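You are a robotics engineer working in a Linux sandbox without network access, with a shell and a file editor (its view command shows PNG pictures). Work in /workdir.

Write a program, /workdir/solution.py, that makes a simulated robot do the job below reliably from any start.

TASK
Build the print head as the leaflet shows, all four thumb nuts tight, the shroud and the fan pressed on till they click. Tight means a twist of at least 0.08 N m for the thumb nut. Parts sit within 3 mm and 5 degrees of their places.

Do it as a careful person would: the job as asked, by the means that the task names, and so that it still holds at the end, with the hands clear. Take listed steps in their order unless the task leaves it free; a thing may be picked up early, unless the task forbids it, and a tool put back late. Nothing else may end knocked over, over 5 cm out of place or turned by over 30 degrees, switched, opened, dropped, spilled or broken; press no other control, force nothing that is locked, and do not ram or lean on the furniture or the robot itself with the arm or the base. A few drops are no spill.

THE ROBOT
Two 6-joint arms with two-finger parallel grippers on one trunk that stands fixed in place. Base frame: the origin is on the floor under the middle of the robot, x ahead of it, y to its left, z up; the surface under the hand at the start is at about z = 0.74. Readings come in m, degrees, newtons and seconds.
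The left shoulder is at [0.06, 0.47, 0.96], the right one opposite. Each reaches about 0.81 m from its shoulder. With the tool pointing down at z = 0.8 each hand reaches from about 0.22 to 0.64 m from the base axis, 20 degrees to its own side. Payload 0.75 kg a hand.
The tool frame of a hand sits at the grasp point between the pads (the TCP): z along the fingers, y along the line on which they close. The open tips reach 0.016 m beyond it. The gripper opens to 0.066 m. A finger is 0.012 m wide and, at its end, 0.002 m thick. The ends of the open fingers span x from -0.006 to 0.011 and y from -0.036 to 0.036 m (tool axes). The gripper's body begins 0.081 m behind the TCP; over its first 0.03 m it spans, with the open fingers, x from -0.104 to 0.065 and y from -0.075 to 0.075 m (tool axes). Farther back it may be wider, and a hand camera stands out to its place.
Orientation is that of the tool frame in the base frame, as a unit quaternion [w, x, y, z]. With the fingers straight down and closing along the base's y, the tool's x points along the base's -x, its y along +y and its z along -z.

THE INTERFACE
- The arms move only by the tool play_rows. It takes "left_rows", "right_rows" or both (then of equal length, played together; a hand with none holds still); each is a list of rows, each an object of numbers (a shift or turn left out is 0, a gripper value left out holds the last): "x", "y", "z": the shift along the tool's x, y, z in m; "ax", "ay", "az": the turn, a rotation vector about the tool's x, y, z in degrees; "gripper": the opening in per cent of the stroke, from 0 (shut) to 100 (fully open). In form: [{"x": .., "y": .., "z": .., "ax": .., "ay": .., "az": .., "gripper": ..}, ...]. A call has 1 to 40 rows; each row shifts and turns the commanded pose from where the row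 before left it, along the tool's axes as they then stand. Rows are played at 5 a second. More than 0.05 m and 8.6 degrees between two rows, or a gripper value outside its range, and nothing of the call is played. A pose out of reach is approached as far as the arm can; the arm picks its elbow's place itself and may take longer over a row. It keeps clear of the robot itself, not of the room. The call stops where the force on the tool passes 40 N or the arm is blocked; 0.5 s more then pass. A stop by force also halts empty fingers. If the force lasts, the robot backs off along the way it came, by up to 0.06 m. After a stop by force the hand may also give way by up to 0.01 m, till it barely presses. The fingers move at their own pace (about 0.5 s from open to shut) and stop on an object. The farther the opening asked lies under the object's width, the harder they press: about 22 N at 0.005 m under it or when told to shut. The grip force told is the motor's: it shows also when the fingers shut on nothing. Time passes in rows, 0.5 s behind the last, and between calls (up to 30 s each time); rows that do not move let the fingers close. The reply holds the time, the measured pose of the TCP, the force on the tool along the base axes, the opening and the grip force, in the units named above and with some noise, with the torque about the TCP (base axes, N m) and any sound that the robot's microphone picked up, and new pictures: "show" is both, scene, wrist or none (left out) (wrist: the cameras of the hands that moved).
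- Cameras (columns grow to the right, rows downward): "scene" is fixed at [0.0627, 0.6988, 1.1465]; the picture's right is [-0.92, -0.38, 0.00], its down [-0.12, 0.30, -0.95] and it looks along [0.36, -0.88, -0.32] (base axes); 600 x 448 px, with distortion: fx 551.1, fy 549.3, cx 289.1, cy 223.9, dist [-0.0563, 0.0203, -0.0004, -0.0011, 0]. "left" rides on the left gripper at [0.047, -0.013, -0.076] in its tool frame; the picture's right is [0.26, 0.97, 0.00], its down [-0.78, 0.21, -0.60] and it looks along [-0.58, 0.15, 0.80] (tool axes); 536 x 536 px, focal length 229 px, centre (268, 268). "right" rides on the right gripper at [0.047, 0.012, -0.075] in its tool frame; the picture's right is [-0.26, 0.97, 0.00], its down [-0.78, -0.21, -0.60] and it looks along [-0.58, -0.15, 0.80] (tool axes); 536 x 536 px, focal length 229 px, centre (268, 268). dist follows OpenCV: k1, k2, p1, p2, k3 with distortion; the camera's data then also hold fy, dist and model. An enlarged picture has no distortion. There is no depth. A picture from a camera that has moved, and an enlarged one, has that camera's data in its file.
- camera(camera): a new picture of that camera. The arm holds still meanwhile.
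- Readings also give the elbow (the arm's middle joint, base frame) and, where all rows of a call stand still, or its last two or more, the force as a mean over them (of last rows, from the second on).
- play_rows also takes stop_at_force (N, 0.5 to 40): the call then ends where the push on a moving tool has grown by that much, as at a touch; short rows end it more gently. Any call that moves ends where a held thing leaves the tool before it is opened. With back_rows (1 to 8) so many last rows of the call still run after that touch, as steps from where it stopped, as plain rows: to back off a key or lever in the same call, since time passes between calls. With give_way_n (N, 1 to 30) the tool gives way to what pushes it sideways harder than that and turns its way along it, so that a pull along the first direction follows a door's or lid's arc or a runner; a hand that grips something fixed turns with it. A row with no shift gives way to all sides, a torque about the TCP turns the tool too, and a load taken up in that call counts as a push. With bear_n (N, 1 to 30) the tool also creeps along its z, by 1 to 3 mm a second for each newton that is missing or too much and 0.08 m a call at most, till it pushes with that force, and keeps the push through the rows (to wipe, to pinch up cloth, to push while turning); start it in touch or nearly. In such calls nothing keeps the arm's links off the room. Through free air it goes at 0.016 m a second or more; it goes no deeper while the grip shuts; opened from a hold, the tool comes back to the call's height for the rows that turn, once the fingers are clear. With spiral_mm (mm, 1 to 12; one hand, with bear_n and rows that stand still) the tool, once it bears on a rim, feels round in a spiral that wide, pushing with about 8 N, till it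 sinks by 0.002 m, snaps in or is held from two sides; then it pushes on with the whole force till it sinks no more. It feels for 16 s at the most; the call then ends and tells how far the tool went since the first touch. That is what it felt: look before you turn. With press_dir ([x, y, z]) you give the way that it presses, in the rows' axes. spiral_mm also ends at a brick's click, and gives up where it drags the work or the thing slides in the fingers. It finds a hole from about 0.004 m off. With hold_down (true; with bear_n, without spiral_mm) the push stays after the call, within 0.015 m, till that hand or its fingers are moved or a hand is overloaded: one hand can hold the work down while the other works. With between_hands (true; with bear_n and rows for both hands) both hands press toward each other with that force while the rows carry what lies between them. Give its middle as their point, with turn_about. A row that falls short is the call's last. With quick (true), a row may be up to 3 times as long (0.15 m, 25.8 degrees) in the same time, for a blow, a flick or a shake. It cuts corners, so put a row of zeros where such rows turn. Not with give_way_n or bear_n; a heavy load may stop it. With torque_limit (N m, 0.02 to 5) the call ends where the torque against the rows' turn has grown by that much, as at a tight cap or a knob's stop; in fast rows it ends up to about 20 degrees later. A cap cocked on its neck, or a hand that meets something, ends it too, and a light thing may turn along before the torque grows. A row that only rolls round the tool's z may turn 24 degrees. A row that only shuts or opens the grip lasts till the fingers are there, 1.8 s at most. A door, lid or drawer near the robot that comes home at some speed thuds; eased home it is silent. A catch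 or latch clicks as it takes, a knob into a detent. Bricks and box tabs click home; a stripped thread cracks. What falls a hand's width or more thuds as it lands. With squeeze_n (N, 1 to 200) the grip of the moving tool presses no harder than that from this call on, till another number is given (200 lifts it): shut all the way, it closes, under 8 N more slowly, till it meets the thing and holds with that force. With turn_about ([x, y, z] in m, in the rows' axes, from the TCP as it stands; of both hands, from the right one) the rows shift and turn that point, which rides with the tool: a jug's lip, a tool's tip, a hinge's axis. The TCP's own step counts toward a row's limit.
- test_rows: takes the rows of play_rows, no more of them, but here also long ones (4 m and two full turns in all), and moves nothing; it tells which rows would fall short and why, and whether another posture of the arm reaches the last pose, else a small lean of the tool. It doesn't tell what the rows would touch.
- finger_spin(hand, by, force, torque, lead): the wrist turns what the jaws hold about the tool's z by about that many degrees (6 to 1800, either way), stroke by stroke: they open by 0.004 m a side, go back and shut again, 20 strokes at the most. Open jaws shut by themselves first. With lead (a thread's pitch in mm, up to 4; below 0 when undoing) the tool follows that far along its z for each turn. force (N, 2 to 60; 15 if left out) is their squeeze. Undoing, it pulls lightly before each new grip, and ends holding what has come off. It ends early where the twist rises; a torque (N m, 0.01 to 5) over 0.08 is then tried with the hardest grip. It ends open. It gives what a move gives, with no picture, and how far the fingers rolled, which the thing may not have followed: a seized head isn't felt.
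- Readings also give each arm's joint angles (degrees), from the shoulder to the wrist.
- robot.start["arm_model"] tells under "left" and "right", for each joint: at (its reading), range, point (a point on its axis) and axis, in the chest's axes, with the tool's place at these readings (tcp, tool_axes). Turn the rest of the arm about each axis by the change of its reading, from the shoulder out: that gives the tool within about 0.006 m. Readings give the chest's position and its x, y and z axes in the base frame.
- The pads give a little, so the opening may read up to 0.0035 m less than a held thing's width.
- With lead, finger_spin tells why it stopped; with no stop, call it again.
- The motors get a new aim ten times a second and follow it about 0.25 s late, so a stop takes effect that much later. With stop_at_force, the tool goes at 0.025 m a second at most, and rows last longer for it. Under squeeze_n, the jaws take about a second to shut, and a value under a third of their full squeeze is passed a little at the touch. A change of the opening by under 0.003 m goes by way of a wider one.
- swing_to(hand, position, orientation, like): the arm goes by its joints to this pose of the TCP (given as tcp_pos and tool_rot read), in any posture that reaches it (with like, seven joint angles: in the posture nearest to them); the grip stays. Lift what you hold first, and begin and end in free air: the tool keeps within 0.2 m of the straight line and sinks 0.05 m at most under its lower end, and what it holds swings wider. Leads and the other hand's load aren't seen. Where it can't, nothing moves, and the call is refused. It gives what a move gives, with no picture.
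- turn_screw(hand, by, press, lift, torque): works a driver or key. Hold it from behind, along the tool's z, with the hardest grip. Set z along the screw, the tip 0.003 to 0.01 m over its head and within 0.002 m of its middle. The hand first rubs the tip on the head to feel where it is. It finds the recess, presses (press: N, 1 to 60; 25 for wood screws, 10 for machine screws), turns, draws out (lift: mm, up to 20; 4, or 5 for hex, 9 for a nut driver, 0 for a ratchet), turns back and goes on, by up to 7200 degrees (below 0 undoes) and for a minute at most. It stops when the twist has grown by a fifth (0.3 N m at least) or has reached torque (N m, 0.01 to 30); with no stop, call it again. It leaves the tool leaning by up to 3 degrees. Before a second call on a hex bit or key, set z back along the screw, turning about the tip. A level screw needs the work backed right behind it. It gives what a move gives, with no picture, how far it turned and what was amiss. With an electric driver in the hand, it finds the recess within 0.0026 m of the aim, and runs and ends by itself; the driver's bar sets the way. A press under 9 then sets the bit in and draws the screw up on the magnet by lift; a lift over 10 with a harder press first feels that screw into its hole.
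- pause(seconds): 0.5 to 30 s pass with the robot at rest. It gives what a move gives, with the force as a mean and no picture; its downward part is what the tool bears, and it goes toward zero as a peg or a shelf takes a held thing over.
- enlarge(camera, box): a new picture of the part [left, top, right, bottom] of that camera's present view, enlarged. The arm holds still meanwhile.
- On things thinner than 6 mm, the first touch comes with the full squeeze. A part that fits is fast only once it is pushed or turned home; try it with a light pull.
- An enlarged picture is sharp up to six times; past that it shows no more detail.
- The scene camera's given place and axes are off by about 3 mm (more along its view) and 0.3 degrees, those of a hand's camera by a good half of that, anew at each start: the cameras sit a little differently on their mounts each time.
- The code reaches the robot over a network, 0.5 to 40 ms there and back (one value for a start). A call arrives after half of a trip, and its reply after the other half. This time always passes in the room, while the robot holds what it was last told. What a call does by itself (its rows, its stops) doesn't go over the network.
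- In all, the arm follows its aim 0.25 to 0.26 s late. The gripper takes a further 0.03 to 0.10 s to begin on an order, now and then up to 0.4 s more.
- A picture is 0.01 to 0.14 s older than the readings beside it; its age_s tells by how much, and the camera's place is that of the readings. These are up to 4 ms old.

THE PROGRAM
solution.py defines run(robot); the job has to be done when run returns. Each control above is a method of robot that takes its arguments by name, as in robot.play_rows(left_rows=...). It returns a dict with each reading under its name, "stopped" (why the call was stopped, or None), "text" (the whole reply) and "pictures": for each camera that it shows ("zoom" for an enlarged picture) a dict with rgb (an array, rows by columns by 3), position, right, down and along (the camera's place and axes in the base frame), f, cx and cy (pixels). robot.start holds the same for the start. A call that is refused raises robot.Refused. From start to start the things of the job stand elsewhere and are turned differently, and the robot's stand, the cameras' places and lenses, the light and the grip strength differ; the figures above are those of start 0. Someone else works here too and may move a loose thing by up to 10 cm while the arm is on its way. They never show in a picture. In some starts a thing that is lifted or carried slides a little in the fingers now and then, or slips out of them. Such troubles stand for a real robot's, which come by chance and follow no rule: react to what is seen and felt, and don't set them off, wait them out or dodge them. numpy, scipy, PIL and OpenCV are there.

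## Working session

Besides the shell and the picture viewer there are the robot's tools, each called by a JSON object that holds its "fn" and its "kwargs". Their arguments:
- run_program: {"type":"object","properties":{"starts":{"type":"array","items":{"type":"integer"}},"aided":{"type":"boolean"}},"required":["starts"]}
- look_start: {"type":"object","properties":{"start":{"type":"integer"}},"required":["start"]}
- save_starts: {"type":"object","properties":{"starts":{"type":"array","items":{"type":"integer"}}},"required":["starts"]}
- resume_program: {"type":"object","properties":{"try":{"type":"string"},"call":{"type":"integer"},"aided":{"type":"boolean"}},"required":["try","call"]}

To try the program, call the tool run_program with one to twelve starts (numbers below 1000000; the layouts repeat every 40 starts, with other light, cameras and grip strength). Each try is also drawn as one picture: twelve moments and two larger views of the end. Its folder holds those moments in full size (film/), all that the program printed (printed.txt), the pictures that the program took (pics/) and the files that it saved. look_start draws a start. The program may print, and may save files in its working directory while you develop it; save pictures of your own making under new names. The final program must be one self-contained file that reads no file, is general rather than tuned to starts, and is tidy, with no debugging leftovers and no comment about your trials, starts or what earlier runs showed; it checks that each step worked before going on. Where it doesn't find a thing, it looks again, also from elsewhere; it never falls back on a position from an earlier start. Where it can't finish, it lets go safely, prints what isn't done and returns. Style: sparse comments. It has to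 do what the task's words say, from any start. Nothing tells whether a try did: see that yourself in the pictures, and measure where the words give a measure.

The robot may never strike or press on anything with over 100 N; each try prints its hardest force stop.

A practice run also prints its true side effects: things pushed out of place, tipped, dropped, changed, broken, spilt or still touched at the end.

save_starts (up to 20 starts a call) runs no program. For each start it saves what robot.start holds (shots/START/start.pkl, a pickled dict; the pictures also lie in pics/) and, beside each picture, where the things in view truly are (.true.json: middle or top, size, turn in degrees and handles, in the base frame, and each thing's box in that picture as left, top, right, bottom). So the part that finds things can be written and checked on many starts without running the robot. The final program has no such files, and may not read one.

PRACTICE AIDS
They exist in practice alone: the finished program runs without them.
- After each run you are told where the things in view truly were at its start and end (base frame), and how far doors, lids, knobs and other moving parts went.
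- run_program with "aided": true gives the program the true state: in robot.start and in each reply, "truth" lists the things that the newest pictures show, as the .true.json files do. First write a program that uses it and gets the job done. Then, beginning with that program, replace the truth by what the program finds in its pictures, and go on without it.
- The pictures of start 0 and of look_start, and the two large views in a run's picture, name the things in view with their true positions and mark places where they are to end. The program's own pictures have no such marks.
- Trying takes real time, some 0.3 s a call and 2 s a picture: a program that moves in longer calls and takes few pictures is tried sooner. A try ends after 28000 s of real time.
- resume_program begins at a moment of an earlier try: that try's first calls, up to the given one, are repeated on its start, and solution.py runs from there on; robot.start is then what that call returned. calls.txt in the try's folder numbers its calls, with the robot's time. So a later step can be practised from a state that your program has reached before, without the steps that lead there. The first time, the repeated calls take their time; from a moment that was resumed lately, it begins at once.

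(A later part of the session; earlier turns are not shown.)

View /workdir/view/a.png

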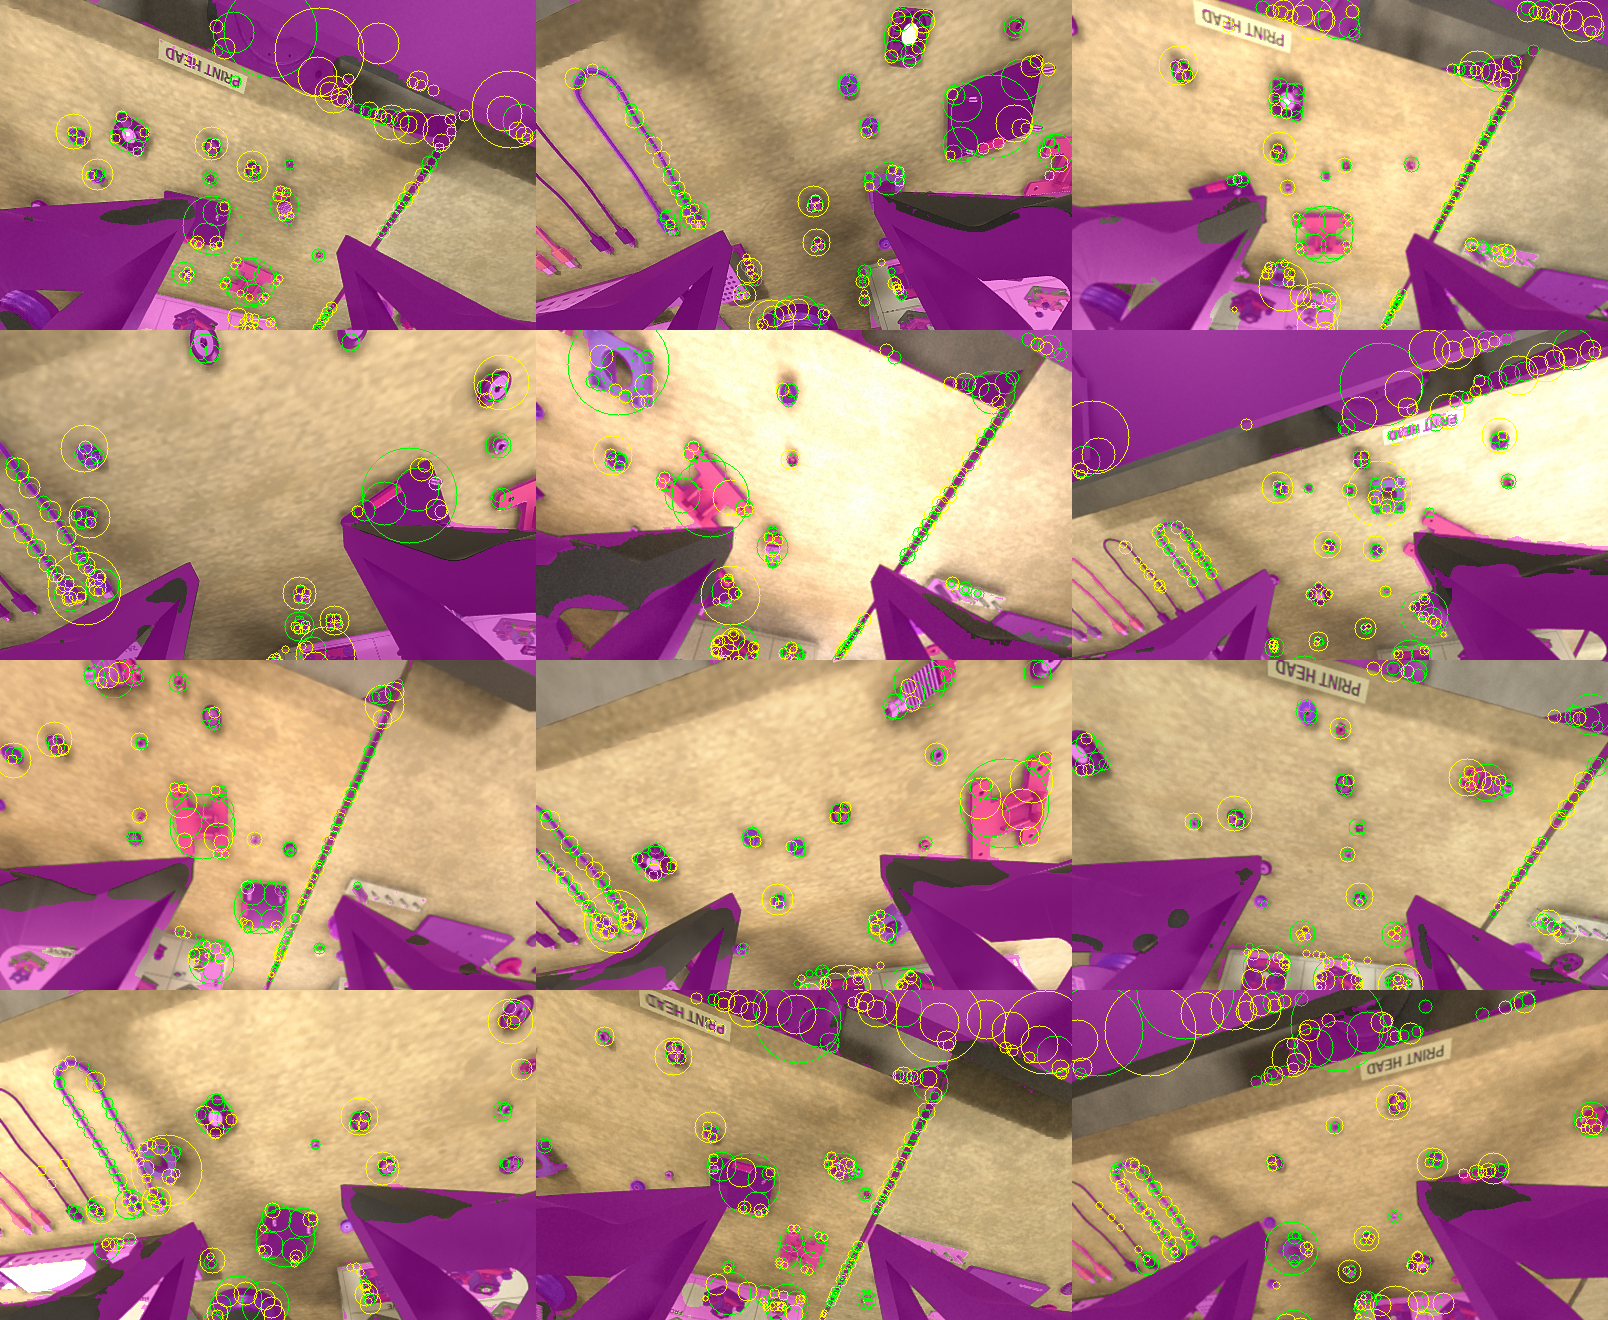

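```bash
cd /workdir; wc -l src/*.py tools/*.py; cat src/kin.py src/shape.py
```

```text
   322 src/arm.py
   105 src/base.py
   126 src/bench.py
   111 src/debug.py
    54 src/find.py
   103 src/handle.py
   120 src/kin.py
   132 src/models.py
   138 src/plan.py
   187 src/see.py
   122 src/shape.py
   110 src/t1.py
    18 src/t2.py
    19 src/t3.py
   144 src/t4.py
   191 src/t5.py
    21 src/t6.py
    27 src/t7.py
    21 tools/an1.py
    24 tools/an2.py
    20 tools/an3.py
    12 tools/an4.py
    15 tools/an5.py
    36 tools/an6.py
    25 tools/an7.py
    23 tools/an8.py
    18 tools/bias.py
    16 tools/blob1.py
    16 tools/build.py
    29 tools/dev.py
    40 tools/fake.py
    24 tools/fit1.py
    51 tools/fit2.py
    34 tools/fit3.py
    48 tools/fit4.py
    16 tools/lay.py
    44 tools/meas.py
    16 tools/mont.py
    14 tools/ov.py
    33 tools/par.py
    27 tools/par_asm.py
    21 tools/par_mount.py
    22 tools/par_plate.py
    23 tools/par_small.py
    36 tools/rect.py
  2754 total
import numpy as np
from scipy.spatial.transform import Rotation


def rot(v):
    v = np.asarray(v, float)
    a = np.sqrt(v @ v)
    if a < 1e-12:
        return np.eye(3)
    x, y, z = v / a
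    K = np.array([[0, -z, y], [z, 0, -x], [-y, x, 0]])
    return np.eye(3) + np.sin(a) * K + (1 - np.cos(a)) * K @ K


def rotvec(R):
    return Rotation.from_matrix(R).as_rotvec()


def frame(p=(0, 0, 0), R=None):
    T = np.eye(4)
    T[:3, 3] = p
    if R is not None:
        T[:3, :3] = R
    return T


def inv(T):
    return frame(-T[:3, :3].T @ T[:3, 3], T[:3, :3].T)


def apply(T, pts):
    return np.asarray(pts, float) @ T[:3, :3].T + T[:3, 3]


def gap(A, B):
    return np.r_[A[:3, 3] - B[:3, 3], rotvec(A[:3, :3] @ B[:3, :3].T)]


class Chain:
    def __init__(self, start, side):
        m = start['arm_model'][side]
        self.used = [0, 1, 3, 4, 5, 6]
        chest = np.array(start['chest position'])
        self.q0 = np.radians(m['at'])[self.used]
        self.limits = np.radians(m['range'])[self.used]
        self.points = np.array(m['point'])[self.used] + chest
        self.axes = np.array(m['axis'])[self.used]
        self.axes /= np.linalg.norm(self.axes, axis=1)[:, None]
        self.home = frame(m['tcp'] + chest, Rotation.from_matrix(np.array(m['tool_axes']).T).as_matrix())
        S, E, W = self.points[[1, 2, 4]]
        self.upper, self.fore, self.hand = (np.linalg.norm(v) for v in (E - S, W - E, self.home[:3, 3] - W))
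        self.stretch = self.upper + self.fore

    @property
    def clockwise(self):
        return np.sign(self.axes[5] @ self.home[:3, 2])

    def links(self, q):
        T, points, axes = np.eye(4), [], []
        for p, a, d in zip(self.points, self.axes, q - self.q0):
            points.append(apply(T, p))
            axes.append(T[:3, :3] @ a)
            R = rot(a * d)
            T = T @ frame(p - R @ p, R)
        return T @ self.home, np.array(points), np.array(axes)

    def fk(self, q):
        return self.links(q)[0]

    def jacobian(self, q):
        T, points, axes = self.links(q)
        return T, np.vstack([np.cross(axes, T[:3, 3] - points).T, axes.T])

    def ik(self, goal, q):
        q = q.copy()
        for _ in range(40):
            T, J = self.jacobian(q)
            e = gap(goal, T)
            if np.abs(e).max() < 1e-6:
                break
            step = np.linalg.solve(J.T @ J + 1e-6 * np.eye(6), J.T @ e)
            q += step * min(1, 0.3 / np.abs(step).max())
        return q

    def closed_ik(self, goal, margin):
        """The elbow-up posture with an unrolled forearm; None where the wrist is out of reach."""
        S, W, upper, fore = self.points[1], self.points[4], self.upper, self.fore
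        to = goal[:3, 3] - goal[:3, 2] * self.hand - S
        if not 0.2 < np.linalg.norm(to) < self.stretch - 0.004 - margin:
            return None

        def angles(v):
            d = np.linalg.norm(v)
            lift = np.arcsin(v[2] / d) + np.arccos((upper ** 2 + d * d - fore ** 2) / (2 * upper * d))
            return np.array([np.arctan2(v[1], v[0]) * self.axes[0, 2], -lift, -np.arccos((upper ** 2 + fore ** 2 - d * d) / (2 * upper * fore))])

        q = self.q0.copy()
        q[:3] += angles(to) - angles(W - S)
        q[3] = 0
        T, _, axes = self.links(q)
        for j, k in ((4, 2), (5, 0)):
            a, b = (v - axes[j] * (v @ axes[j]) for v in (T[:3, k], goal[:3, k]))
            q[j] += np.arctan2(axes[j] @ np.cross(a, b), a @ b)
            T, _, axes = self.links(q)
        q = self.ik(goal, q)
        return q if np.abs(gap(goal, self.fk(q))).max() < 1e-4 else None

    def read(self, reply, side):
        """Joint angles from a reply, sharpened by the finer reading of the TCP."""
        coarse = np.radians(reply[side + '_joint angles'])[self.used]
        T, J = self.jacobian(coarse)
        w = np.r_[[1 / 1e-4] * 3, [1 / 1e-3] * 3, [1 / 7e-4] * 6]
        b = np.r_[gap(read_pose(reply, side), T), np.zeros(6)]
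        return coarse + np.linalg.lstsq(np.vstack([J, np.eye(6)]) * w[:, None], b * w, rcond=None)[0]


def read_pose(reply, side):
    w, x, y, z = reply[side + '_tool_rot']
    return frame(reply[side + '_tcp_pos'], Rotation.from_quat([x, y, z, w]).as_matrix())

import cv2
from scipy.spatial import ConvexHull


class Shape:
    """Convex solids (mm) with points along their edges, for matching against pictures."""

    def __init__(self, step=1.5):
        self.step, self.solids, self.rows, self.colours = step, [], [], []

    def line(self, a, b, n1, n2, sharp=True, weight=1.0):
        length = np.linalg.norm(b - a)
        count = max(1, round(length / self.step))
        for t in (np.arange(count) + 0.5) / count:
            self.rows.append(np.r_[a + t * (b - a), (b - a) / length, n1, n2, sharp, weight, len(self.solids)])

    def solid(self, corners, weight=1.0, inner=1.0):
        corners = np.array(corners, float)
        hull = ConvexHull(corners)
        planes, face = np.unique(hull.equations.round(4) + 0.0, axis=0, return_inverse=True)
        face = face.ravel()
        for i, others in enumerate(hull.neighbors if weight else []):
            for k, j in enumerate(others):
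                n1, n2 = planes[face[i], :3], planes[face[j], :3]
                if i < j and n1 @ n2 < 0.9995:
                    a, b = corners[np.delete(hull.simplices[i], k)]
                    self.line(a, b, n1, n2, inner * (n1 @ n2 < 0.85), weight)
        centre = corners.mean(0)
        self.solids.append((planes, centre, np.linalg.norm(corners - centre, axis=1).max(), corners[hull.vertices]))

    def prism(self, outline, z0, z1, **kw):
        self.solid([(x, y, z) for x, y in outline for z in (z0, z1)], **kw)

    def box(self, x0, x1, y0, y1, z0, z1, **kw):
        self.prism([(x0, y0), (x1, y0), (x1, y1), (x0, y1)], z0, z1, **kw)

    def lathe(self, profile, at=(0, 0), sides=24, axis='z', **kw):
        pts = np.array([(*p, h) for r, h in profile for p in circle(r, at, sides)])
        self.solid(pts if axis == 'z' else pts[:, [0, 2, 1]], **kw)

    def mark(self, outline, z, weight=1.0):
        pts = np.array([(x, y, z) for x, y in outline], float)
        up = np.array([0, 0, 1.0])
        for a, b in zip(pts, np.roll(pts, 1, 0)):
            self.line(a, b, up, up, True, weight)
            for row in self.rows[-max(1, round(np.linalg.norm(b - a) / self.step)):]:
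                row[-1] = -1

    def done(self):
        rows = np.array(self.rows)
        for k, (planes, *_) in enumerate(self.solids):
            depth = (rows[:, :3] @ planes[:, :3].T + planes[:, 3]).max(1)
            rows = rows[(depth > 0.05) | (rows[:, -1] == k) | (rows[:, -1] < 0)]
        self.pts, self.dirs, self.n1, self.n2 = rows[:, :3] / 1000, rows[:, 3:6], rows[:, 6:9], rows[:, 9:12]
        self.sharp, self.weight = rows[:, 12], rows[:, 13]
        self.solids = [(p * [1, 1, 1, 0.001], c / 1000, r / 1000, v / 1000) for p, c, r, v in self.solids]
        return self.measured()

    @staticmethod
    def joined(pieces):
        s = Shape()
        s.pts = np.vstack([apply(T, p.pts) for p, T in pieces])
        s.dirs, s.n1, s.n2 = (np.vstack([getattr(p, k) @ T[:3, :3].T for p, T in pieces]) for k in ('dirs', 'n1', 'n2'))
        s.sharp, s.weight = (np.concatenate([getattr(p, k) for p, _ in pieces]) for k in ('sharp', 'weight'))
        s.solids = [(planes @ inv(T), apply(T, c), r, apply(T, v)) for p, T in pieces for planes, c, r, v in p.solids]
        s.colours = [(name, apply(T, np.array(at) / 1000) * 1000) for p, T in pieces for name, at in p.colours]
        return s.measured()

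    def measured(self):
        self.corners = np.vstack([s[3] for s in self.solids])
        self.centre = (self.corners.min(0) + self.corners.max(0)) / 2
        self.radius = np.linalg.norm(self.corners - self.centre, axis=1).max()
        return self

    def hides(self, eye, pts, margin=0.0):
        """Which of the points lie behind this shape, seen from the eye (both in its frame)."""
        hidden = np.zeros(len(pts), bool)
        rays = pts - eye
        length = np.linalg.norm(rays, axis=1)
        rays = rays / length[:, None]
        for planes, centre, radius, _ in self.solids:
            c = centre - eye
            near = np.flatnonzero(~hidden & (c @ c - (rays @ c) ** 2 < (radius + abs(margin)) ** 2))
            if len(near):
                slope = rays[near] @ planes[:, :3].T
                with np.errstate(divide='ignore', invalid='ignore'):
                    t = (margin - planes[:, 3] - planes[:, :3] @ eye) / slope
                enter = np.where(slope < 0, t, 0).max(1)
                leave = np.where(slope > 0, t, np.inf).min(1)
                hidden[near] = enter < np.minimum(leave, length[near] - max(2 * margin, 0))
        return hidden

    def distance(self, pts, within=0.02):
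        """A lower bound of the distance from the nearest of the points to this shape."""
        least = within
        for planes, centre, radius, _ in self.solids:
            near = pts[((pts - centre) ** 2).sum(1) < (radius + within) ** 2]
            if len(near):
                least = min(least, (near @ planes[:, :3].T + planes[:, 3]).max(1).min())
        return least


def clearance(a, Ta, b, Tb, within=0.02):
    M = inv(Ta) @ Tb
    if np.linalg.norm(apply(M, b.centre) - a.centre) > a.radius + b.radius + within:
        return within
    return min(a.distance(apply(M, b.pts), within), b.distance(apply(inv(M), a.pts), within))


def circle(r, at=(0, 0), sides=24):
    a = np.arange(sides) * 2 * np.pi / sides
    r = r * (1 + (np.pi / sides) ** 2 / 2 * (sides > 8))
    return np.c_[at[0] + r * np.cos(a), at[1] + r * np.sin(a)]


def rounded(x0, x1, y0, y1, r):
    out = []
    for k, (x, y) in enumerate([(x1 - r, y1 - r), (x0 + r, y1 - r), (x0 + r, y0 + r), (x1 - r, y0 + r)]):
        a = (k + np.linspace(0, 1, 5)) * np.pi / 2
        out += list(np.c_[x + r * np.cos(a), y + r * np.sin(a)])
    return out
```

```bash
cd /workdir; cat src/models.py src/see.py
```

```text
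POSTS = np.array([(-40, 30), (40, 30), (-40, -30), (40, -30)])
DECK, POST_TOP = 6, 41


def plate_shape():
    s = Shape(2.5)
    s.prism(rounded(-54, 54, -44, 44, 5.9), DECK - 1.8, DECK, inner=0.3)
    s.box(-16, 16, 34.3, 42.8, DECK, DECK + 8.9)
    for at in POSTS:
        s.lathe([(2.5, DECK), (2.5, POST_TOP - 1.5), (1.4, POST_TOP)], at, 12, inner=0)
        s.mark(circle(1.4, at, 8), POST_TOP, 0.4)
    s.colours = [('dark', [(x, y, DECK) for x in (-45, -20, 0, 20, 45) for y in (-35, -12, 12)]),
                 ('red', [(x, 39, DECK + 8.9) for x in (-10, 0, 10)])]
    return s


def round_shape():
    s = Shape(1.5)
    s.lathe([(5.5, 0), (6, 0.5), (6, 8.5)], inner=0)
    s.mark(circle(5.5), 9)
    s.mark(circle(3.3), 9, 0.8)
    s.mark(circle(2.8), 8.5, 0.4)
    s.colours = [('grey', [(*p, 9) for p in circle(4.4, sides=8)])]
    return s


def hex_shape():
    s = Shape(1.5)
    s.lathe([(6.79, 0), (6.79, 9)], sides=6)
    s.mark(circle(2.95), 9, 0.7)
    s.colours = [('brass', [(*p, 9) for p in circle(4.5, sides=8)])]
    return s


def wheel_shape():
    s = Shape(2)
    s.lathe([(9.9, 0), (12, 1.9), (12, 8.1), (9.9, 10)], inner=0)
    s.mark(circle(8.05), 10)
    s.mark(circle(3.3), 10, 0.5)
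    s.colours = [('dark', [(*p, 9.5) for p in circle(10.2, sides=8)]), ('grey', [(*p, 10) for p in circle(5.6, sides=8)])]
    return s


def nut_shape():
    s = Shape(2)
    s.lathe([(9.62, 0), (9.62, 10)], weight=0.6)
    s.mark(circle(4.255), 10, 1.5)
    s.colours = [('blue', [(*p, 10) for p in circle(7, sides=8)])]
    return s


def mount_shape():
    s = Shape(2.5)
    s.prism(rounded(-52, 52, 20, 40, 3), 4, 8, inner=0.4)
    s.prism(rounded(-52, 52, -40, -20, 3), 4, 8, inner=0.4)
    s.box(-23, 23, -22, 22, 4, 8, inner=0.4)
    for at in POSTS:
        s.lathe([(5, 0), (5, 4)], at, 8, weight=0)
        s.mark(circle(2.8, at, 16), 8)
    rail = [(11.3, 8), (14.9, 8), (11.3, 16.3), (14.9, 16.3), (12.3, 18), (13.9, 18)]
    for k in (-1, 1):
        s.solid([(k * x, y, z) for y in (-8, 19.2) for x, z in rail], weight=0.3, inner=0.5)
        s.solid([(k * x, y, z) for z, d in ((8, 0), (23.3, 0), (25.7, 1.2))
                 for x in (6.3 + d, 17) for y in (23.6 + d, 28.8 - d)], weight=0.4)
    s.box(-6.3, 6.3, 23.6, 28.8, 8, 13, weight=0)
    s.colours = [('orange', [(x, y, 8) for x in (-48, -28, 0, 28, 48) for y in (-34, -25, 35)] + [(19, 0, 8), (-19, 0, 8)])]
    return s


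def hotend_shape():
    s = Shape(2)
    s.box(-11, 11, -10.8, 15, 0, 22, inner=0.3, weight=0.6)
    s.solid([(x * (10 - 0.8 * (i != 0)), -20.75 + y * (6.25 - 0.8 * (i != 1)), 11 + z * (7.5 - 0.8 * (i != 2)))
             for x in (-1, 1) for y in (-1, 1) for z in (-1, 1) for i in range(3)], inner=0)
    for r0, r1, y0, y1, weight, inner in [(0.5, 2.6, -34, -31.2, 0.5, 0), (3.8, 3.8, -31.2, -27, 0.5, 0), (8, 8, 15, 20.2, 0.5, 0.3),
                                          (6, 6, 20.2, 26.2, 0.5, 0), (8, 8, 26.2, 30, 0.7, 0.3), (3.2, 3.2, 30, 34, 1, 0)]:
        s.lathe([(r0, y0), (r1, y1)], (0, 11), 16, 'y', weight=weight, inner=inner)
    s.colours = [('red', [(x, y, 18.5) for x in (-6, 0, 6) for y in (-23, -19)]),
                 ('grey', [(x, y, 22) for x in (-6, 0, 6) for y in (-6, 2, 10)])]
    return s


def shroud_shape():
    s = Shape(2.5)
    s.box(-23, 23, -23, 23, 23, 26, inner=0.5)
    s.mark(circle(14, sides=32), 26)
    for k in (-1, 1):
        s.box(k * 15, k * 20, -23, 23, 0, 23, inner=0.4)
        for j in (-1, 1):
            s.box(k * 20.6, k * 23, j * 12.3, j * 23, 26, 31, inner=0.3)
            s.box(k * 12.3, k * 23, j * 20.6, j * 23, 26, 31, inner=0.3)
    s.colours = [('teal', [(*p, 26) for p in circle(18, sides=12)])]
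    return s


def fan_shape():
    s = Shape(2.5)
    s.prism(rounded(-20, 20, -20, 20, 3), 0, 10, inner=0.4)
    s.mark(circle(9, sides=32), 10)
    s.mark(circle(18.4, sides=32), 10, 0.3)
    for k in (-1, 1):
        for j in (-1, 1):
            s.mark(circle(1.6, (16 * k, 16 * j), 10), 10, 0.3)
    s.colours = [('dark', [(*p, 10) for p in circle(16, sides=12)]), ('light', [(*p, 10) for p in circle(5, sides=6)])]
    return s


def finger_shape(k):
    s = Shape(2)
    tip = [(x, y, 16) for x in (-1.3, 8.5) for y in (0.2, 2.3)]
    root = [(21.4, 4.8, -40), (-19.7, 4.8, -40), (21.1, 22, -40), (-18, 22, -40)]
    s.solid([(x, k * y, z) for x, y, z in tip + root], inner=0)
    bow = [(21, -40), (29, -47), (31.5, -54), (30, -61), (24, -68), (21, -95), (-26, -95), (-26, -57), (-19, -40)]
    s.solid([(x, k * y, z) for x, z in bow for y in (4.5 - (z + 40) * 0.08, 25)], weight=0)
    return s


def palm_shape():
    s = Shape(8)
    s.box(-30, 30, -75, 75, -200, -81)
    s.box(25, 65, -28, 28, -111, -66)
    s.box(-112, -25, -28, 28, -165, -81)
    return s


SHAPES = {name: s.done() for name, s in {
    'plate': plate_shape(), 'round': round_shape(), 'hex': hex_shape(),
    'wheel': wheel_shape(), 'nut': nut_shape(), 'mount': mount_shape(), 'hotend': hotend_shape(),
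    'shroud': shroud_shape(), 'fan': fan_shape(), 'finger+': finger_shape(1), 'finger-': finger_shape(-1),
    'palm': palm_shape()}.items()}


def woodiness(rgb):
    r, g, b = np.moveaxis(rgb.astype(np.float32) + 1, -1, 0)
    return (r > 60) & (r < 252) & (g / r > 0.66) & (g / r < 0.97) & (b / g > 0.5) & (b / g < 0.88)


class View:
    """One picture, with the camera's pose T in the frame that bodies are given in."""

    def __init__(self, pic, T, wood=None):
        self.rgb, self.T, self.maps = pic['rgb'], T, {}
        self.f, self.c = pic['f'], np.array([pic['cx'], pic['cy']]) - 0.5
        self.size = np.array(self.rgb.shape[1::-1])
        small = self.rgb[::4, ::4]
        mask = woodiness(small)
        if wood is None:
            wood = np.median(small[mask], axis=0) if mask.sum() > 200 else np.array([170.0, 140, 100])
        level = np.median(small[mask][:, 1]) if mask.sum() > 500 else wood[1]
        self.wood = wood * level / wood[1]
        self.norm = cv2.GaussianBlur(self.rgb.astype(np.float32), (0, 0), 0.7) / self.wood.astype(np.float32)
        self.feature = cv2.transform(self.norm, np.float32([[0.25, 0.3, 0.15], [1.3, -1.3, 0], [0, 0.8, -0.8]]))

    @property
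    def bare(self):
        r, g, b = np.moveaxis(self.norm + 1e-3, -1, 0)
        return (g > 0.35) & (g < 1.5) & (np.abs(r / g - 1) < 0.11) & (np.abs(b / g - 1) < 0.15)

    def project(self, pts):
        c = (pts - self.T[:3, 3]) @ self.T[:3, :3]
        return c[..., :2] / np.maximum(c[..., 2:], 1e-4) * self.f + self.c, c

    def ray(self, uv):
        uv = np.asarray(uv, float)
        return np.concatenate([(uv - self.c) / self.f, np.ones(uv.shape[:-1] + (1,))], -1) @ self.T[:3, :3].T

    def on_plane(self, uv, z):
        d = self.ray(uv)
        return self.T[:3, 3] + d * (z - self.T[2, 3]) / d[..., 2:]

    def sample(self, image, uv):
        uv = uv.astype(np.float32)
        return cv2.remap(image, uv[..., 0], uv[..., 1], cv2.INTER_LINEAR, borderMode=cv2.BORDER_REPLICATE)

    def open_to(self, pts, blockers, border=3):
        uv, c = self.project(pts)
        ok = (c[:, 2] > 0.02) & (uv > border).all(1) & (uv < self.size - 1 - border).all(1)
        for shape, T, margin in blockers:
            if ok.any():
                Ti = inv(T)
                ok[ok] = ~shape.hides(apply(Ti, self.T[:3, 3]), apply(Ti, pts[ok]), margin)
        return ok

    def edges(self, shape, T, blockers=(), limit=400):
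        """The edge points of a shape that show in this picture, with their weights."""
        eye = apply(inv(T), self.T[:3, 3])
        look = eye - shape.pts
        f1, f2 = (look * shape.n1).sum(1) > 0, (look * shape.n2).sum(1) > 0
        weight = shape.weight * np.where(f1 != f2, 1, shape.sharp * f1)
        idx = np.flatnonzero(weight > 0)
        idx = idx[self.open_to(apply(T, shape.pts[idx]), [(shape, T, -0.00012), *blockers])]
        if len(idx) > limit:
            idx = idx[np.linspace(0, len(idx) - 1, limit).astype(int)]
        return idx, weight[idx]

    def normals(self, shape, T, idx):
        pts = apply(T, shape.pts[idx])
        uv, c = self.project(pts)
        t = self.project(pts + shape.dirs[idx] @ T[:3, :3].T * 1e-4)[0] - uv
        t /= np.linalg.norm(t, axis=1)[:, None] + 1e-12
        return pts, uv, c, np.c_[-t[:, 1], t[:, 0]]

    def nearest_edge(self, uv, n, reach):
        """Offset along each normal to the likeliest edge, and its strength."""
        k = int(np.ceil(reach)) + 2
        d = np.arange(-k, k + 1)
        line = uv[:, None] + d[None, :, None] * n[:, None]
        side = (n[:, ::-1] * [1, -1])[:, None]
        a, b, c = (self.sample(self.feature, line + s * side) for s in (-1, 0, 1))
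        mean = (a + b + c) / 3
        g = np.linalg.norm(mean[:, 2:] - mean[:, :-2], axis=2) / 2
        along = np.linalg.norm(c - a, axis=2)[:, 2:-2] / 2
        mid = g[:, 1:-1]
        peak = (mid >= g[:, :-2]) & (mid > g[:, 2:]) & (mid > along)
        score = peak * mid / (mid + 0.06) * np.exp(-(d[2:-2] / reach) ** 2)
        j, i = score.argmax(1), np.arange(len(uv))
        lo, top, hi = g[i, j], g[i, j + 1], g[i, j + 2]
        shift = np.clip(0.5 * (lo - hi) / np.minimum(lo - 2 * top + hi, -1e-9), -0.5, 0.5)
        return d[2:-2][j] + shift, top * peak[i, j]

    def responses(self, blur):
        if blur in self.maps:
            return self.maps[blur]
        gx, gy = (cv2.Sobel(self.feature, cv2.CV_32F, *d, ksize=3) / 8 for d in ((1, 0), (0, 1)))
        xx, xy, yy = (gx * gx).sum(2), (gx * gy).sum(2), (gy * gy).sum(2)
        total = xx + yy
        strength = total / (total + 0.025 ** 2) / (total + 1e-9)
        maps = []
        for a in np.arange(8) * np.pi / 8:
            fit = np.maximum((xx - yy) * np.float32(np.cos(2 * a)) + 2 * xy * np.float32(np.sin(2 * a)), 0) * strength
            maps.append(cv2.GaussianBlur(fit, (0, 0), blur))
        self.maps[blur] = np.array(maps)
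        return self.maps[blur]


def search(view, shape, poses, reach, blockers=(), blur=1.0):
    """Slide each pose over the picture by up to reach pixels; gives (score, pose index, pixel shift), best first."""
    maps = np.pad(view.responses(blur), ((0, 0), (reach, reach), (reach, reach)))
    found = []
    for k, T in enumerate(poses):
        idx, w = view.edges(shape, T, blockers, 140)
        if len(idx) < 10:
            continue
        _, uv, _, n = view.normals(shape, T, idx)
        bins = np.round(np.arctan2(n[:, 1], n[:, 0]) * 8 / np.pi).astype(int) % 8
        total = np.zeros((2 * reach + 1,) * 2, np.float32)
        for (u, v), b, wi in zip(np.round(uv).astype(int), bins, w):
            total += np.float32(wi) * maps[b, v:v + 2 * reach + 1, u:u + 2 * reach + 1]
        _, best, _, at = cv2.minMaxLoc(total)
        found.append((best / w.sum(), k, np.array(at) - reach))
    return sorted(found, key=lambda f: -f[0])


class Body:
    """A shape at a pose, with the covariance of that pose (shift and turn about its origin)."""

    def __init__(self, shape, T, cov, blockers=()):
        self.shape, self.T, self.prior, self.blockers = shape, T.copy(), T.copy(), blockers
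        self.root = np.linalg.cholesky(cov + 1e-12 * np.eye(6))
        self.score, self.count = 0.0, 0


def spread(sigma, T=np.eye(4)):
    B = np.kron(np.eye(2), T[:3, :3]) * sigma
    return B @ B.T


def edge_terms(view, shape, T, idx, weight, reach):
    """Residuals (px), their weights, and their slopes for a shift and a turn of the shape about its origin."""
    pts, uv, c, n = view.normals(shape, T, idx)
    offset, strength = view.nearest_edge(uv, n, reach)
    g = np.c_[n, -(n * c[:, :2]).sum(1) / c[:, 2]] * view.f / c[:, 2:] @ view.T[:3, :3].T
    w = weight * strength ** 2 / (strength ** 2 + 0.02 ** 2)
    return offset, w, np.c_[g, np.cross(pts - T[:3, 3], g)]


def refine(view, body, reaches=(5, 4, 3, 2, 2)):
    """Fit a body to the picture's edges; body.score is the share of them that is found."""
    for step, reach in enumerate(reaches):
        if step in (0, 2):
            idx, weight = view.edges(body.shape, body.T, body.blockers)
        body.count = len(idx)
        if len(idx) < 8:
            body.score = 0.0
            return body
        r, w, slopes = edge_terms(view, body.shape, body.T, idx, weight, reach)
        J, pull = slopes @ body.root, np.linalg.solve(body.root, gap(body.prior, body.T))
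        x = np.zeros(6)
        for scale in (reach, reach / 2, reach / 3):
            robust = w / (1 + ((r - J @ x) / scale) ** 2) ** 2
            x = np.linalg.solve(J.T @ (J * robust[:, None]) + np.eye(6), J.T @ (robust * r) + pull)
        d = body.root @ x
        body.T = frame(body.T[:3, 3] + d[:3], rot(d[3:]) @ body.T[:3, :3])
        r = r - J @ x
    body.score = float((w * np.exp(-(r / (1 + view.f / 900)) ** 2)).sum() / weight.sum())
    body.info, body.pull = slopes.T @ (slopes * robust[:, None]), slopes.T @ (robust * r)
    body.surprise = float((np.linalg.solve(body.root, gap(body.T, body.prior)) ** 2).sum())
    return body


def locate(view, shape, T, cov, blockers=(), turns=(0,)):
    """The best fit of a shape near the pose T."""
    centre = apply(T, shape.centre)
    uv, c = view.project(centre)
    sway = np.sqrt(np.linalg.eigvalsh(cov[:3, :3])[-1]) * view.f / max(c[2], 0.05)
    starts = [T]
    if sway > 1.2 or len(turns) > 1:
        poses = [T @ frame(R=rot([0, 0, a])) for a in turns]
        found = search(view, shape, poses, int(np.clip(3 * sway + 2, 4, 60)), blockers, 1 + view.f / 900)
        for _, k, shift in found[:3]:
            starts.append(frame(view.ray(uv + shift) * c[2] + view.T[:3, 3] - centre) @ poses[k])
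    fits = []
    for start in starts:
        body = Body(shape, T, cov, blockers)
        body.T = start
        fits.append(refine(view, body))
    return max(fits, key=lambda b: b.score and b.score - 0.003 * b.surprise)
```

```bash
cd /workdir; cat src/arm.py
```

```text
TABLE = 0.74
STROKE = 0.066
DOWN = np.diag([-1.0, 1, -1])
UP = np.array([0, 0, 1.0])


def shifted(T, d):
    return frame(d) @ T


def turned(yaw):
    return frame(R=rot([0, 0, yaw]))


def heading(T):
    return np.arctan2(T[1, 0], T[0, 0])


def camera_pose(pic):
    return frame(pic['position'], Rotation.from_matrix(np.array([pic['right'], pic['down'], pic['along']]).T).as_matrix())


def opening(width):
    return {'gripper': float(np.clip(width / STROKE * 100, 0, 100))}


def hand_parts(T, width):
    return [(SHAPES['finger+'], T @ frame([0, width / 2, 0])), (SHAPES['finger-'], T @ frame([0, -width / 2, 0]))]


class Filter:
    """A Kalman filter over the errors of both arms and the places of the parts."""

    def __init__(self):
        self.x, self.P = np.zeros(0), np.zeros((0, 0))

    def add(self, mean, sigma):
        n = len(self.x)
        self.x = np.r_[self.x, mean]
        self.P = np.pad(self.P, (0, len(mean)))
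        self.P[n:, n:] = np.diag(np.square(sigma))
        return slice(n, len(self.x))

    def reset(self, at, mean, sigma):
        self.x[at], self.P[at], self.P[:, at] = mean, 0, 0
        self.loosen(at, sigma)

    def loosen(self, at, sigma):
        self.P[at, at] += np.diag(np.square(sigma))

    def fade(self, at, keep, sigma):
        self.x[at] *= keep
        self.P[at] *= keep
        self.P[:, at] *= keep
        self.loosen(at, sigma * np.sqrt(1 - keep ** 2))

    def update(self, H, info, pull):
        PH = self.P @ H.T
        K = PH @ np.linalg.inv(np.eye(len(H)) + info @ H @ PH)
        self.x += K @ pull
        self.P -= K @ info @ PH.T
        self.P = (self.P + self.P.T) / 2


class Arm:
    """One arm: where its hand truly is, and moves that make up for the joints' friction."""

    GIVE = np.radians([0.66, 0.66, 0.34, 0.9, 0.87, 2])
    LOADED = 0.22
    LOCAL = np.r_[[0.0009] * 3, [0.004] * 3]

    def __init__(self, robot, side, filt):
        self.robot, self.side, self.filt = robot, side, filt
        self.chain = Chain(robot.start, side)
        self.sign = 1 if side == 'left' else -1
        self.shoulder = self.chain.points[1]
        self.aim = None
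        self.take(robot.start)
        self.q_seen = self.q
        self.q_mid = self.chain.ik(frame([0.42, 0.18 * self.sign, TABLE + 0.06], rot([0, 0, -0.7 * self.sign]) @ DOWN), self.q)
        self.mid, self.J_mid = self.chain.jacobian(self.q_mid)
        self.offsets = filt.add(np.zeros(6), np.radians([0.7, 0.7, 1.2, 2.5, 2.5, 3]))
        self.shift = filt.add(np.zeros(3), [0.004] * 3)
        self.mounting = filt.add(np.zeros(6), [0.0008] * 3 + [0.003] * 3)
        self.local = filt.add(np.zeros(6), self.LOCAL)
        pic = robot.start['pictures'][side]
        self.eye = inv(self.chain.fk(self.q)) @ camera_pose(pic)
        self.lens = pic['f'], np.array([pic['cx'], pic['cy']]), np.array(pic['rgb'].shape[1::-1])
        self.wood, self.held, self.parked, self.clicked = None, None, False, False

    def model(self):
        x = self.filt.x
        dq, local, mount = x[self.offsets], x[self.local], x[self.mounting]
        shift = x[self.shift] + local[:3] + self.mid[:3, 3] - self.chain.fk(self.q_mid + dq)[:3, 3]
        return dq, shift, rot(local[3:]), frame(mount[:3], rot(mount[3:]))

    def pose(self, q=None):
        dq, shift, R, mount = self.model()
        T = self.chain.fk((self.q if q is None else q) + dq)
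        return frame(T[:3, 3] + shift, R @ T[:3, :3]) @ mount

    def slopes(self, point):
        """How the hand's true pose, taken at a point, changes with the filter's state."""
        T, J = self.chain.jacobian(self.q + self.filt.x[self.offsets])
        H = np.zeros((6, len(self.filt.x)))
        H[:, self.offsets] = J
        H[:3, self.offsets] -= self.J_mid[:3]
        H[:3, self.shift] = np.eye(3)
        H[:, self.mounting] = np.kron(np.eye(2), T[:3, :3])
        H[:, self.local] = np.eye(6)
        H[:3] += np.cross(H[3:].T, point - T[:3, 3]).T
        return H

    def solve(self, goal, margin=0.0):
        """Joint readings that bring the hand to a true pose, or None."""
        dq, shift, R, mount = self.model()
        T = goal @ inv(mount)
        q = self.chain.closed_ik(frame(T[:3, 3] - shift, R.T @ T[:3, :3]), margin)
        if q is None:
            return None
        q = q - dq
        q[5] = (q[5] + np.pi) % (2 * np.pi) - np.pi
        room = np.minimum(q - self.chain.limits[:, 0], self.chain.limits[:, 1] - q)
        return q if room.min() > 0.03 + 10 * margin else None

    def take(self, reply):
        """Keep the readings; the torques tell how far each joint's command, its aim, is ahead of it."""
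        side = self.side
        self.q, self.width = self.chain.read(reply, side), reply[side + '_grip_width']
        self.force = np.array(reply.get(side + '_mean force', reply[side + '_force']))
        _, points, axes = self.chain.links(self.q)
        self.torques = -np.r_[np.cross(axes, points[4] - points)[:3] @ self.force, axes[3:] @ reply[side + '_ft_torque']]
        felt = self.q + self.lag(self.torques)
        known = self.aim is not None and not reply.get('stopped') and np.abs(felt - self.aim).max() < 0.03
        self.aim = 0.55 * felt + 0.45 * self.aim if known else felt
        return reply

    def lag(self, torques):
        soft = np.clip(self.GIVE * torques, *self.dead_band(self.q) * 1.25)
        return soft + (self.GIVE * torques - soft) * self.LOADED

    def dead_band(self, q):
        """How far each joint's command must lead, backward and forward, for it to slide."""
        r = self.lever(q)
        return np.radians([[-0.14, -0.34 - 2.41 * r, -0.44, -0.05, -0.18, -0.11], [0.14, 0.22 + 1.19 * r, 0.33, 0.05, 0.18, 0.11]])

    def lever(self, q):
        points = self.chain.links(q)[1]
        return np.linalg.norm((points[4] - points[1])[:2])

    @property
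    def press(self):
        """The force with which the hand bears down, once it has been sent downward."""
        return (self.torques[1] - 1.15 * self.dead_band(self.q)[1, 1] / self.GIVE[1]) / self.lever(self.q)

    def play(self, rows, **kw):
        self.parked = False
        reply = self.take(self.robot.play_rows(**{self.side + '_rows': rows}, **kw))
        self.stopped = stopped = reply['stopped']
        self.clicked |= 'click' in reply['text']
        if stopped:  #DBG
            print('  STOP', self.side, stopped)  #DBG
        return not stopped

    def rows(self, aims):
        rows = []
        for a, b in zip([self.aim] + aims, aims):
            e = gap(self.chain.fk(b), self.chain.fk(a))
            n = int(max(np.linalg.norm(e[:3]) / 0.046, np.linalg.norm(e[3:]) / 0.145, np.abs(b - a).max() / 0.145)) + 1
            poses = [self.chain.fk(q) for q in np.linspace(a, b, n + 1)]
            for A, B in zip(poses, poses[1:]):
                D = inv(A) @ B
                rows.append(dict(zip(('x', 'y', 'z', 'ax', 'ay', 'az'), np.r_[D[:3, 3], np.degrees(rotvec(D[:3, :3]))].tolist())))
        return rows

    def send(self, rows, aim, **kw):
        for i in range(0, len(rows), 40):
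            self.aim = aim
            if not self.play(rows[i:i + 40], **kw):
                return False
        return True

    def follow(self, path, grip=None, still=2, **kw):
        """Go through joint readings, one to a row; each joint is led by its dead band."""
        slack, last, aims = self.aim - self.q, self.q, []
        before = self.q, self.torques, self.aim  #DBG
        for q in path:
            going = np.abs(q - last) > np.radians(0.03)
            slack = np.where(going, np.where(q > last, *self.dead_band(q)[::-1]), slack)
            last = np.where(going, q, last)
            aims.append(last + slack)
        rows = self.rows(aims)
        if grip is not None:
            rows[0].update(opening(grip))
        done = self.send(rows + [{}] * still, aims[-1], **kw)
        dbg.move(self, before, path, [before[2]] + aims, still, 0)  #DBG
        return done

    def lean(self, force, then=()):
        """Bear straight down on what the hand touches, or with no force take the weight off it; more rows may follow."""
        torques = -self.chain.jacobian(self.q)[1][2] * force
        torques[1] += bool(force) * 1.15 * self.dead_band(self.q)[1, 1] / self.GIVE[1]
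        aim = self.q + self.lag(torques)
        return self.send(self.rows([aim]) + list(then), aim)

    def bear(self, force):
        """Lean on what the hand touches till the press is there."""
        self.lean(force)
        for _ in range(4):
            missing = force - self.press
            if abs(missing) < 1.5 + force / 20:
                break
            aim = self.aim - 0.35 * self.GIVE * self.chain.jacobian(self.q)[1][2] * missing
            self.send(self.rows([aim]), aim)
        print('    bear', force, 'press %.1f' % self.press, self.force)  #DBG

    def line(self, goal, step=0.015, start=None):
        """Joint readings along a straight line to a true pose."""
        start = self.pose() if start is None else start
        e = gap(goal, start)
        n = int(max(np.linalg.norm(e[:3]) / step, np.linalg.norm(e[3:]) / 0.12)) + 1
        path = [self.solve(frame(start[:3, 3] + e[:3] * t, rot(e[3:] * t) @ start[:3, :3])) for t in np.arange(1, n + 1) / n]
        return [q for q in path if q is not None]

    def move(self, goal, step=0.015, **kw):
        path = self.line(goal, step)
        return bool(path) and self.follow(path, **kw)

    def miss(self, goal, point):
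        now = self.pose()
        return np.r_[apply(goal, point) - apply(now, point), gap(goal, now)[3:]]

    def nudge(self, goal, point):
        """A small level correction, made with the joints that have little friction."""
        T, J = self.chain.jacobian(self.q)
        J[:3] += np.cross(J[3:].T, T[:3, :3] @ point).T
        w, free = np.r_[5000, 5000, 0, 100, 100, 300], [0, 3, 4, 5]
        A = np.vstack([J[:, free] * w[:, None], np.diag([300, 100, 100, 60])])
        q = self.q.copy()
        q[free] += np.linalg.lstsq(A, np.r_[self.miss(goal, point) * w, np.zeros(4)], rcond=None)[0]
        return self.follow([q])

    def settle(self, goal, point, across=0.0007, height=0.0015, lean=0.025, tries=8):
        for left in range(tries, -1, -1):
            e = self.miss(goal, point)
            print('    settle', (e * MM).round(2))  #DBG
            level = abs(e[2]) < height and np.abs(e[3:]).max() < lean
            if level and np.hypot(*e[:2]) < across:
                return True
            if left:
                self.nudge(goal, point) if level and np.hypot(*e[:2]) < 0.003 else self.move(goal)
        return False

    @property
    def twist(self):
        """The clockwise torque of the last joint, its own friction included."""
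        return self.torques[5] * self.chain.clockwise

    @property
    def wound(self):
        return self.q[5] * self.chain.clockwise

    def roll(self, turn, step=23.9, before=(), after=(), **kw):
        """Turn the last joint alone, clockwise."""
        n = int(abs(np.degrees(turn)) / step) + 1
        rows = [*before, *[{'az': np.degrees(turn) / n}] * n, *after]
        return self.send(rows, self.aim + np.eye(6)[5] * turn * self.chain.clockwise, **kw)

    def jaws(self, width, **kw):
        return self.play([opening(width)], **kw)

    def picture(self, box=None):
        if box is None:
            pic = self.robot.camera(camera=self.side)['pictures'][self.side]
        else:
            pic = self.robot.enlarge(camera=self.side, box=[int(v) for v in box])['pictures']['zoom']
        e = gap(self.chain.fk(self.q), self.chain.fk(self.q_seen))
        keep = np.exp(-np.linalg.norm(e[:3]) / 0.15 - np.linalg.norm(e[3:]) / 2 - 0.01)
        self.filt.fade(self.local, keep, self.LOCAL)
        self.q_seen = self.q
        view = View(pic, self.pose() @ self.eye, self.wood)
        if self.wood is None and box is None:
            self.wood = view.wood
        return view

    def box_around(self, points, least=80):
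        """A square of the hand's picture that holds points given in the hand's frame."""
        c = apply(inv(self.eye), points)
        f, centre, size = self.lens
        uv = c[:, :2] / c[:, 2:] * f + centre
        half = min(max(least / 2, np.ptp(uv, axis=0).max() / 2 + 10), size.min() / 2)
        mid = np.clip((uv.min(0) + uv.max(0)) / 2, half, size - half)
        return np.r_[mid - half, mid + half]

    def blockers(self, T=None, margin=0.001):
        T = self.pose() if T is None else T
        out = [(shape, F, margin) for shape, F in hand_parts(T, self.width)]
        if self.held:
            out.append((self.held.shape, T @ self.held.grip, 0.0015))
        return out

    def fit_fingers(self, views):
        """Find how the camera truly sits to the fingers, from pictures of the open hand."""
        tips = Shape.joined([(shape, T) for shape, T in hand_parts(np.eye(4), STROKE)])
        tips.weight = tips.weight * (tips.pts[:, 2] > -0.025)
        fits = []
        for view in views:
            T, view.T = view.T, self.eye
            tries = []
            for z in (-0.004, 0, 0.004):
                for x, y in ((0, 0), (0.002, 0), (-0.002, 0), (0, 0.002), (0, -0.002)):
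                    body = Body(tips, np.eye(4), spread([0.003] * 3 + [0.001] * 3))
                    body.T = frame([x - z / 2, y, z])
                    tries.append(refine(view, body))
            fits.append(max(tries, key=lambda b: b.score))
            view.T = T
        best = max(b.score for b in fits)
        error = np.median([gap(b.T, np.eye(4)) for b in fits if b.score > best - 0.1], axis=0)
        print('fingers', self.side, [round(b.score, 2) for b in fits], (np.array([b.T[:3, 3] for b in fits]) * 1000).round(1).tolist())  #DBG
        self.eye = inv(frame(error[:3], rot(error[3:]))) @ self.eye
```

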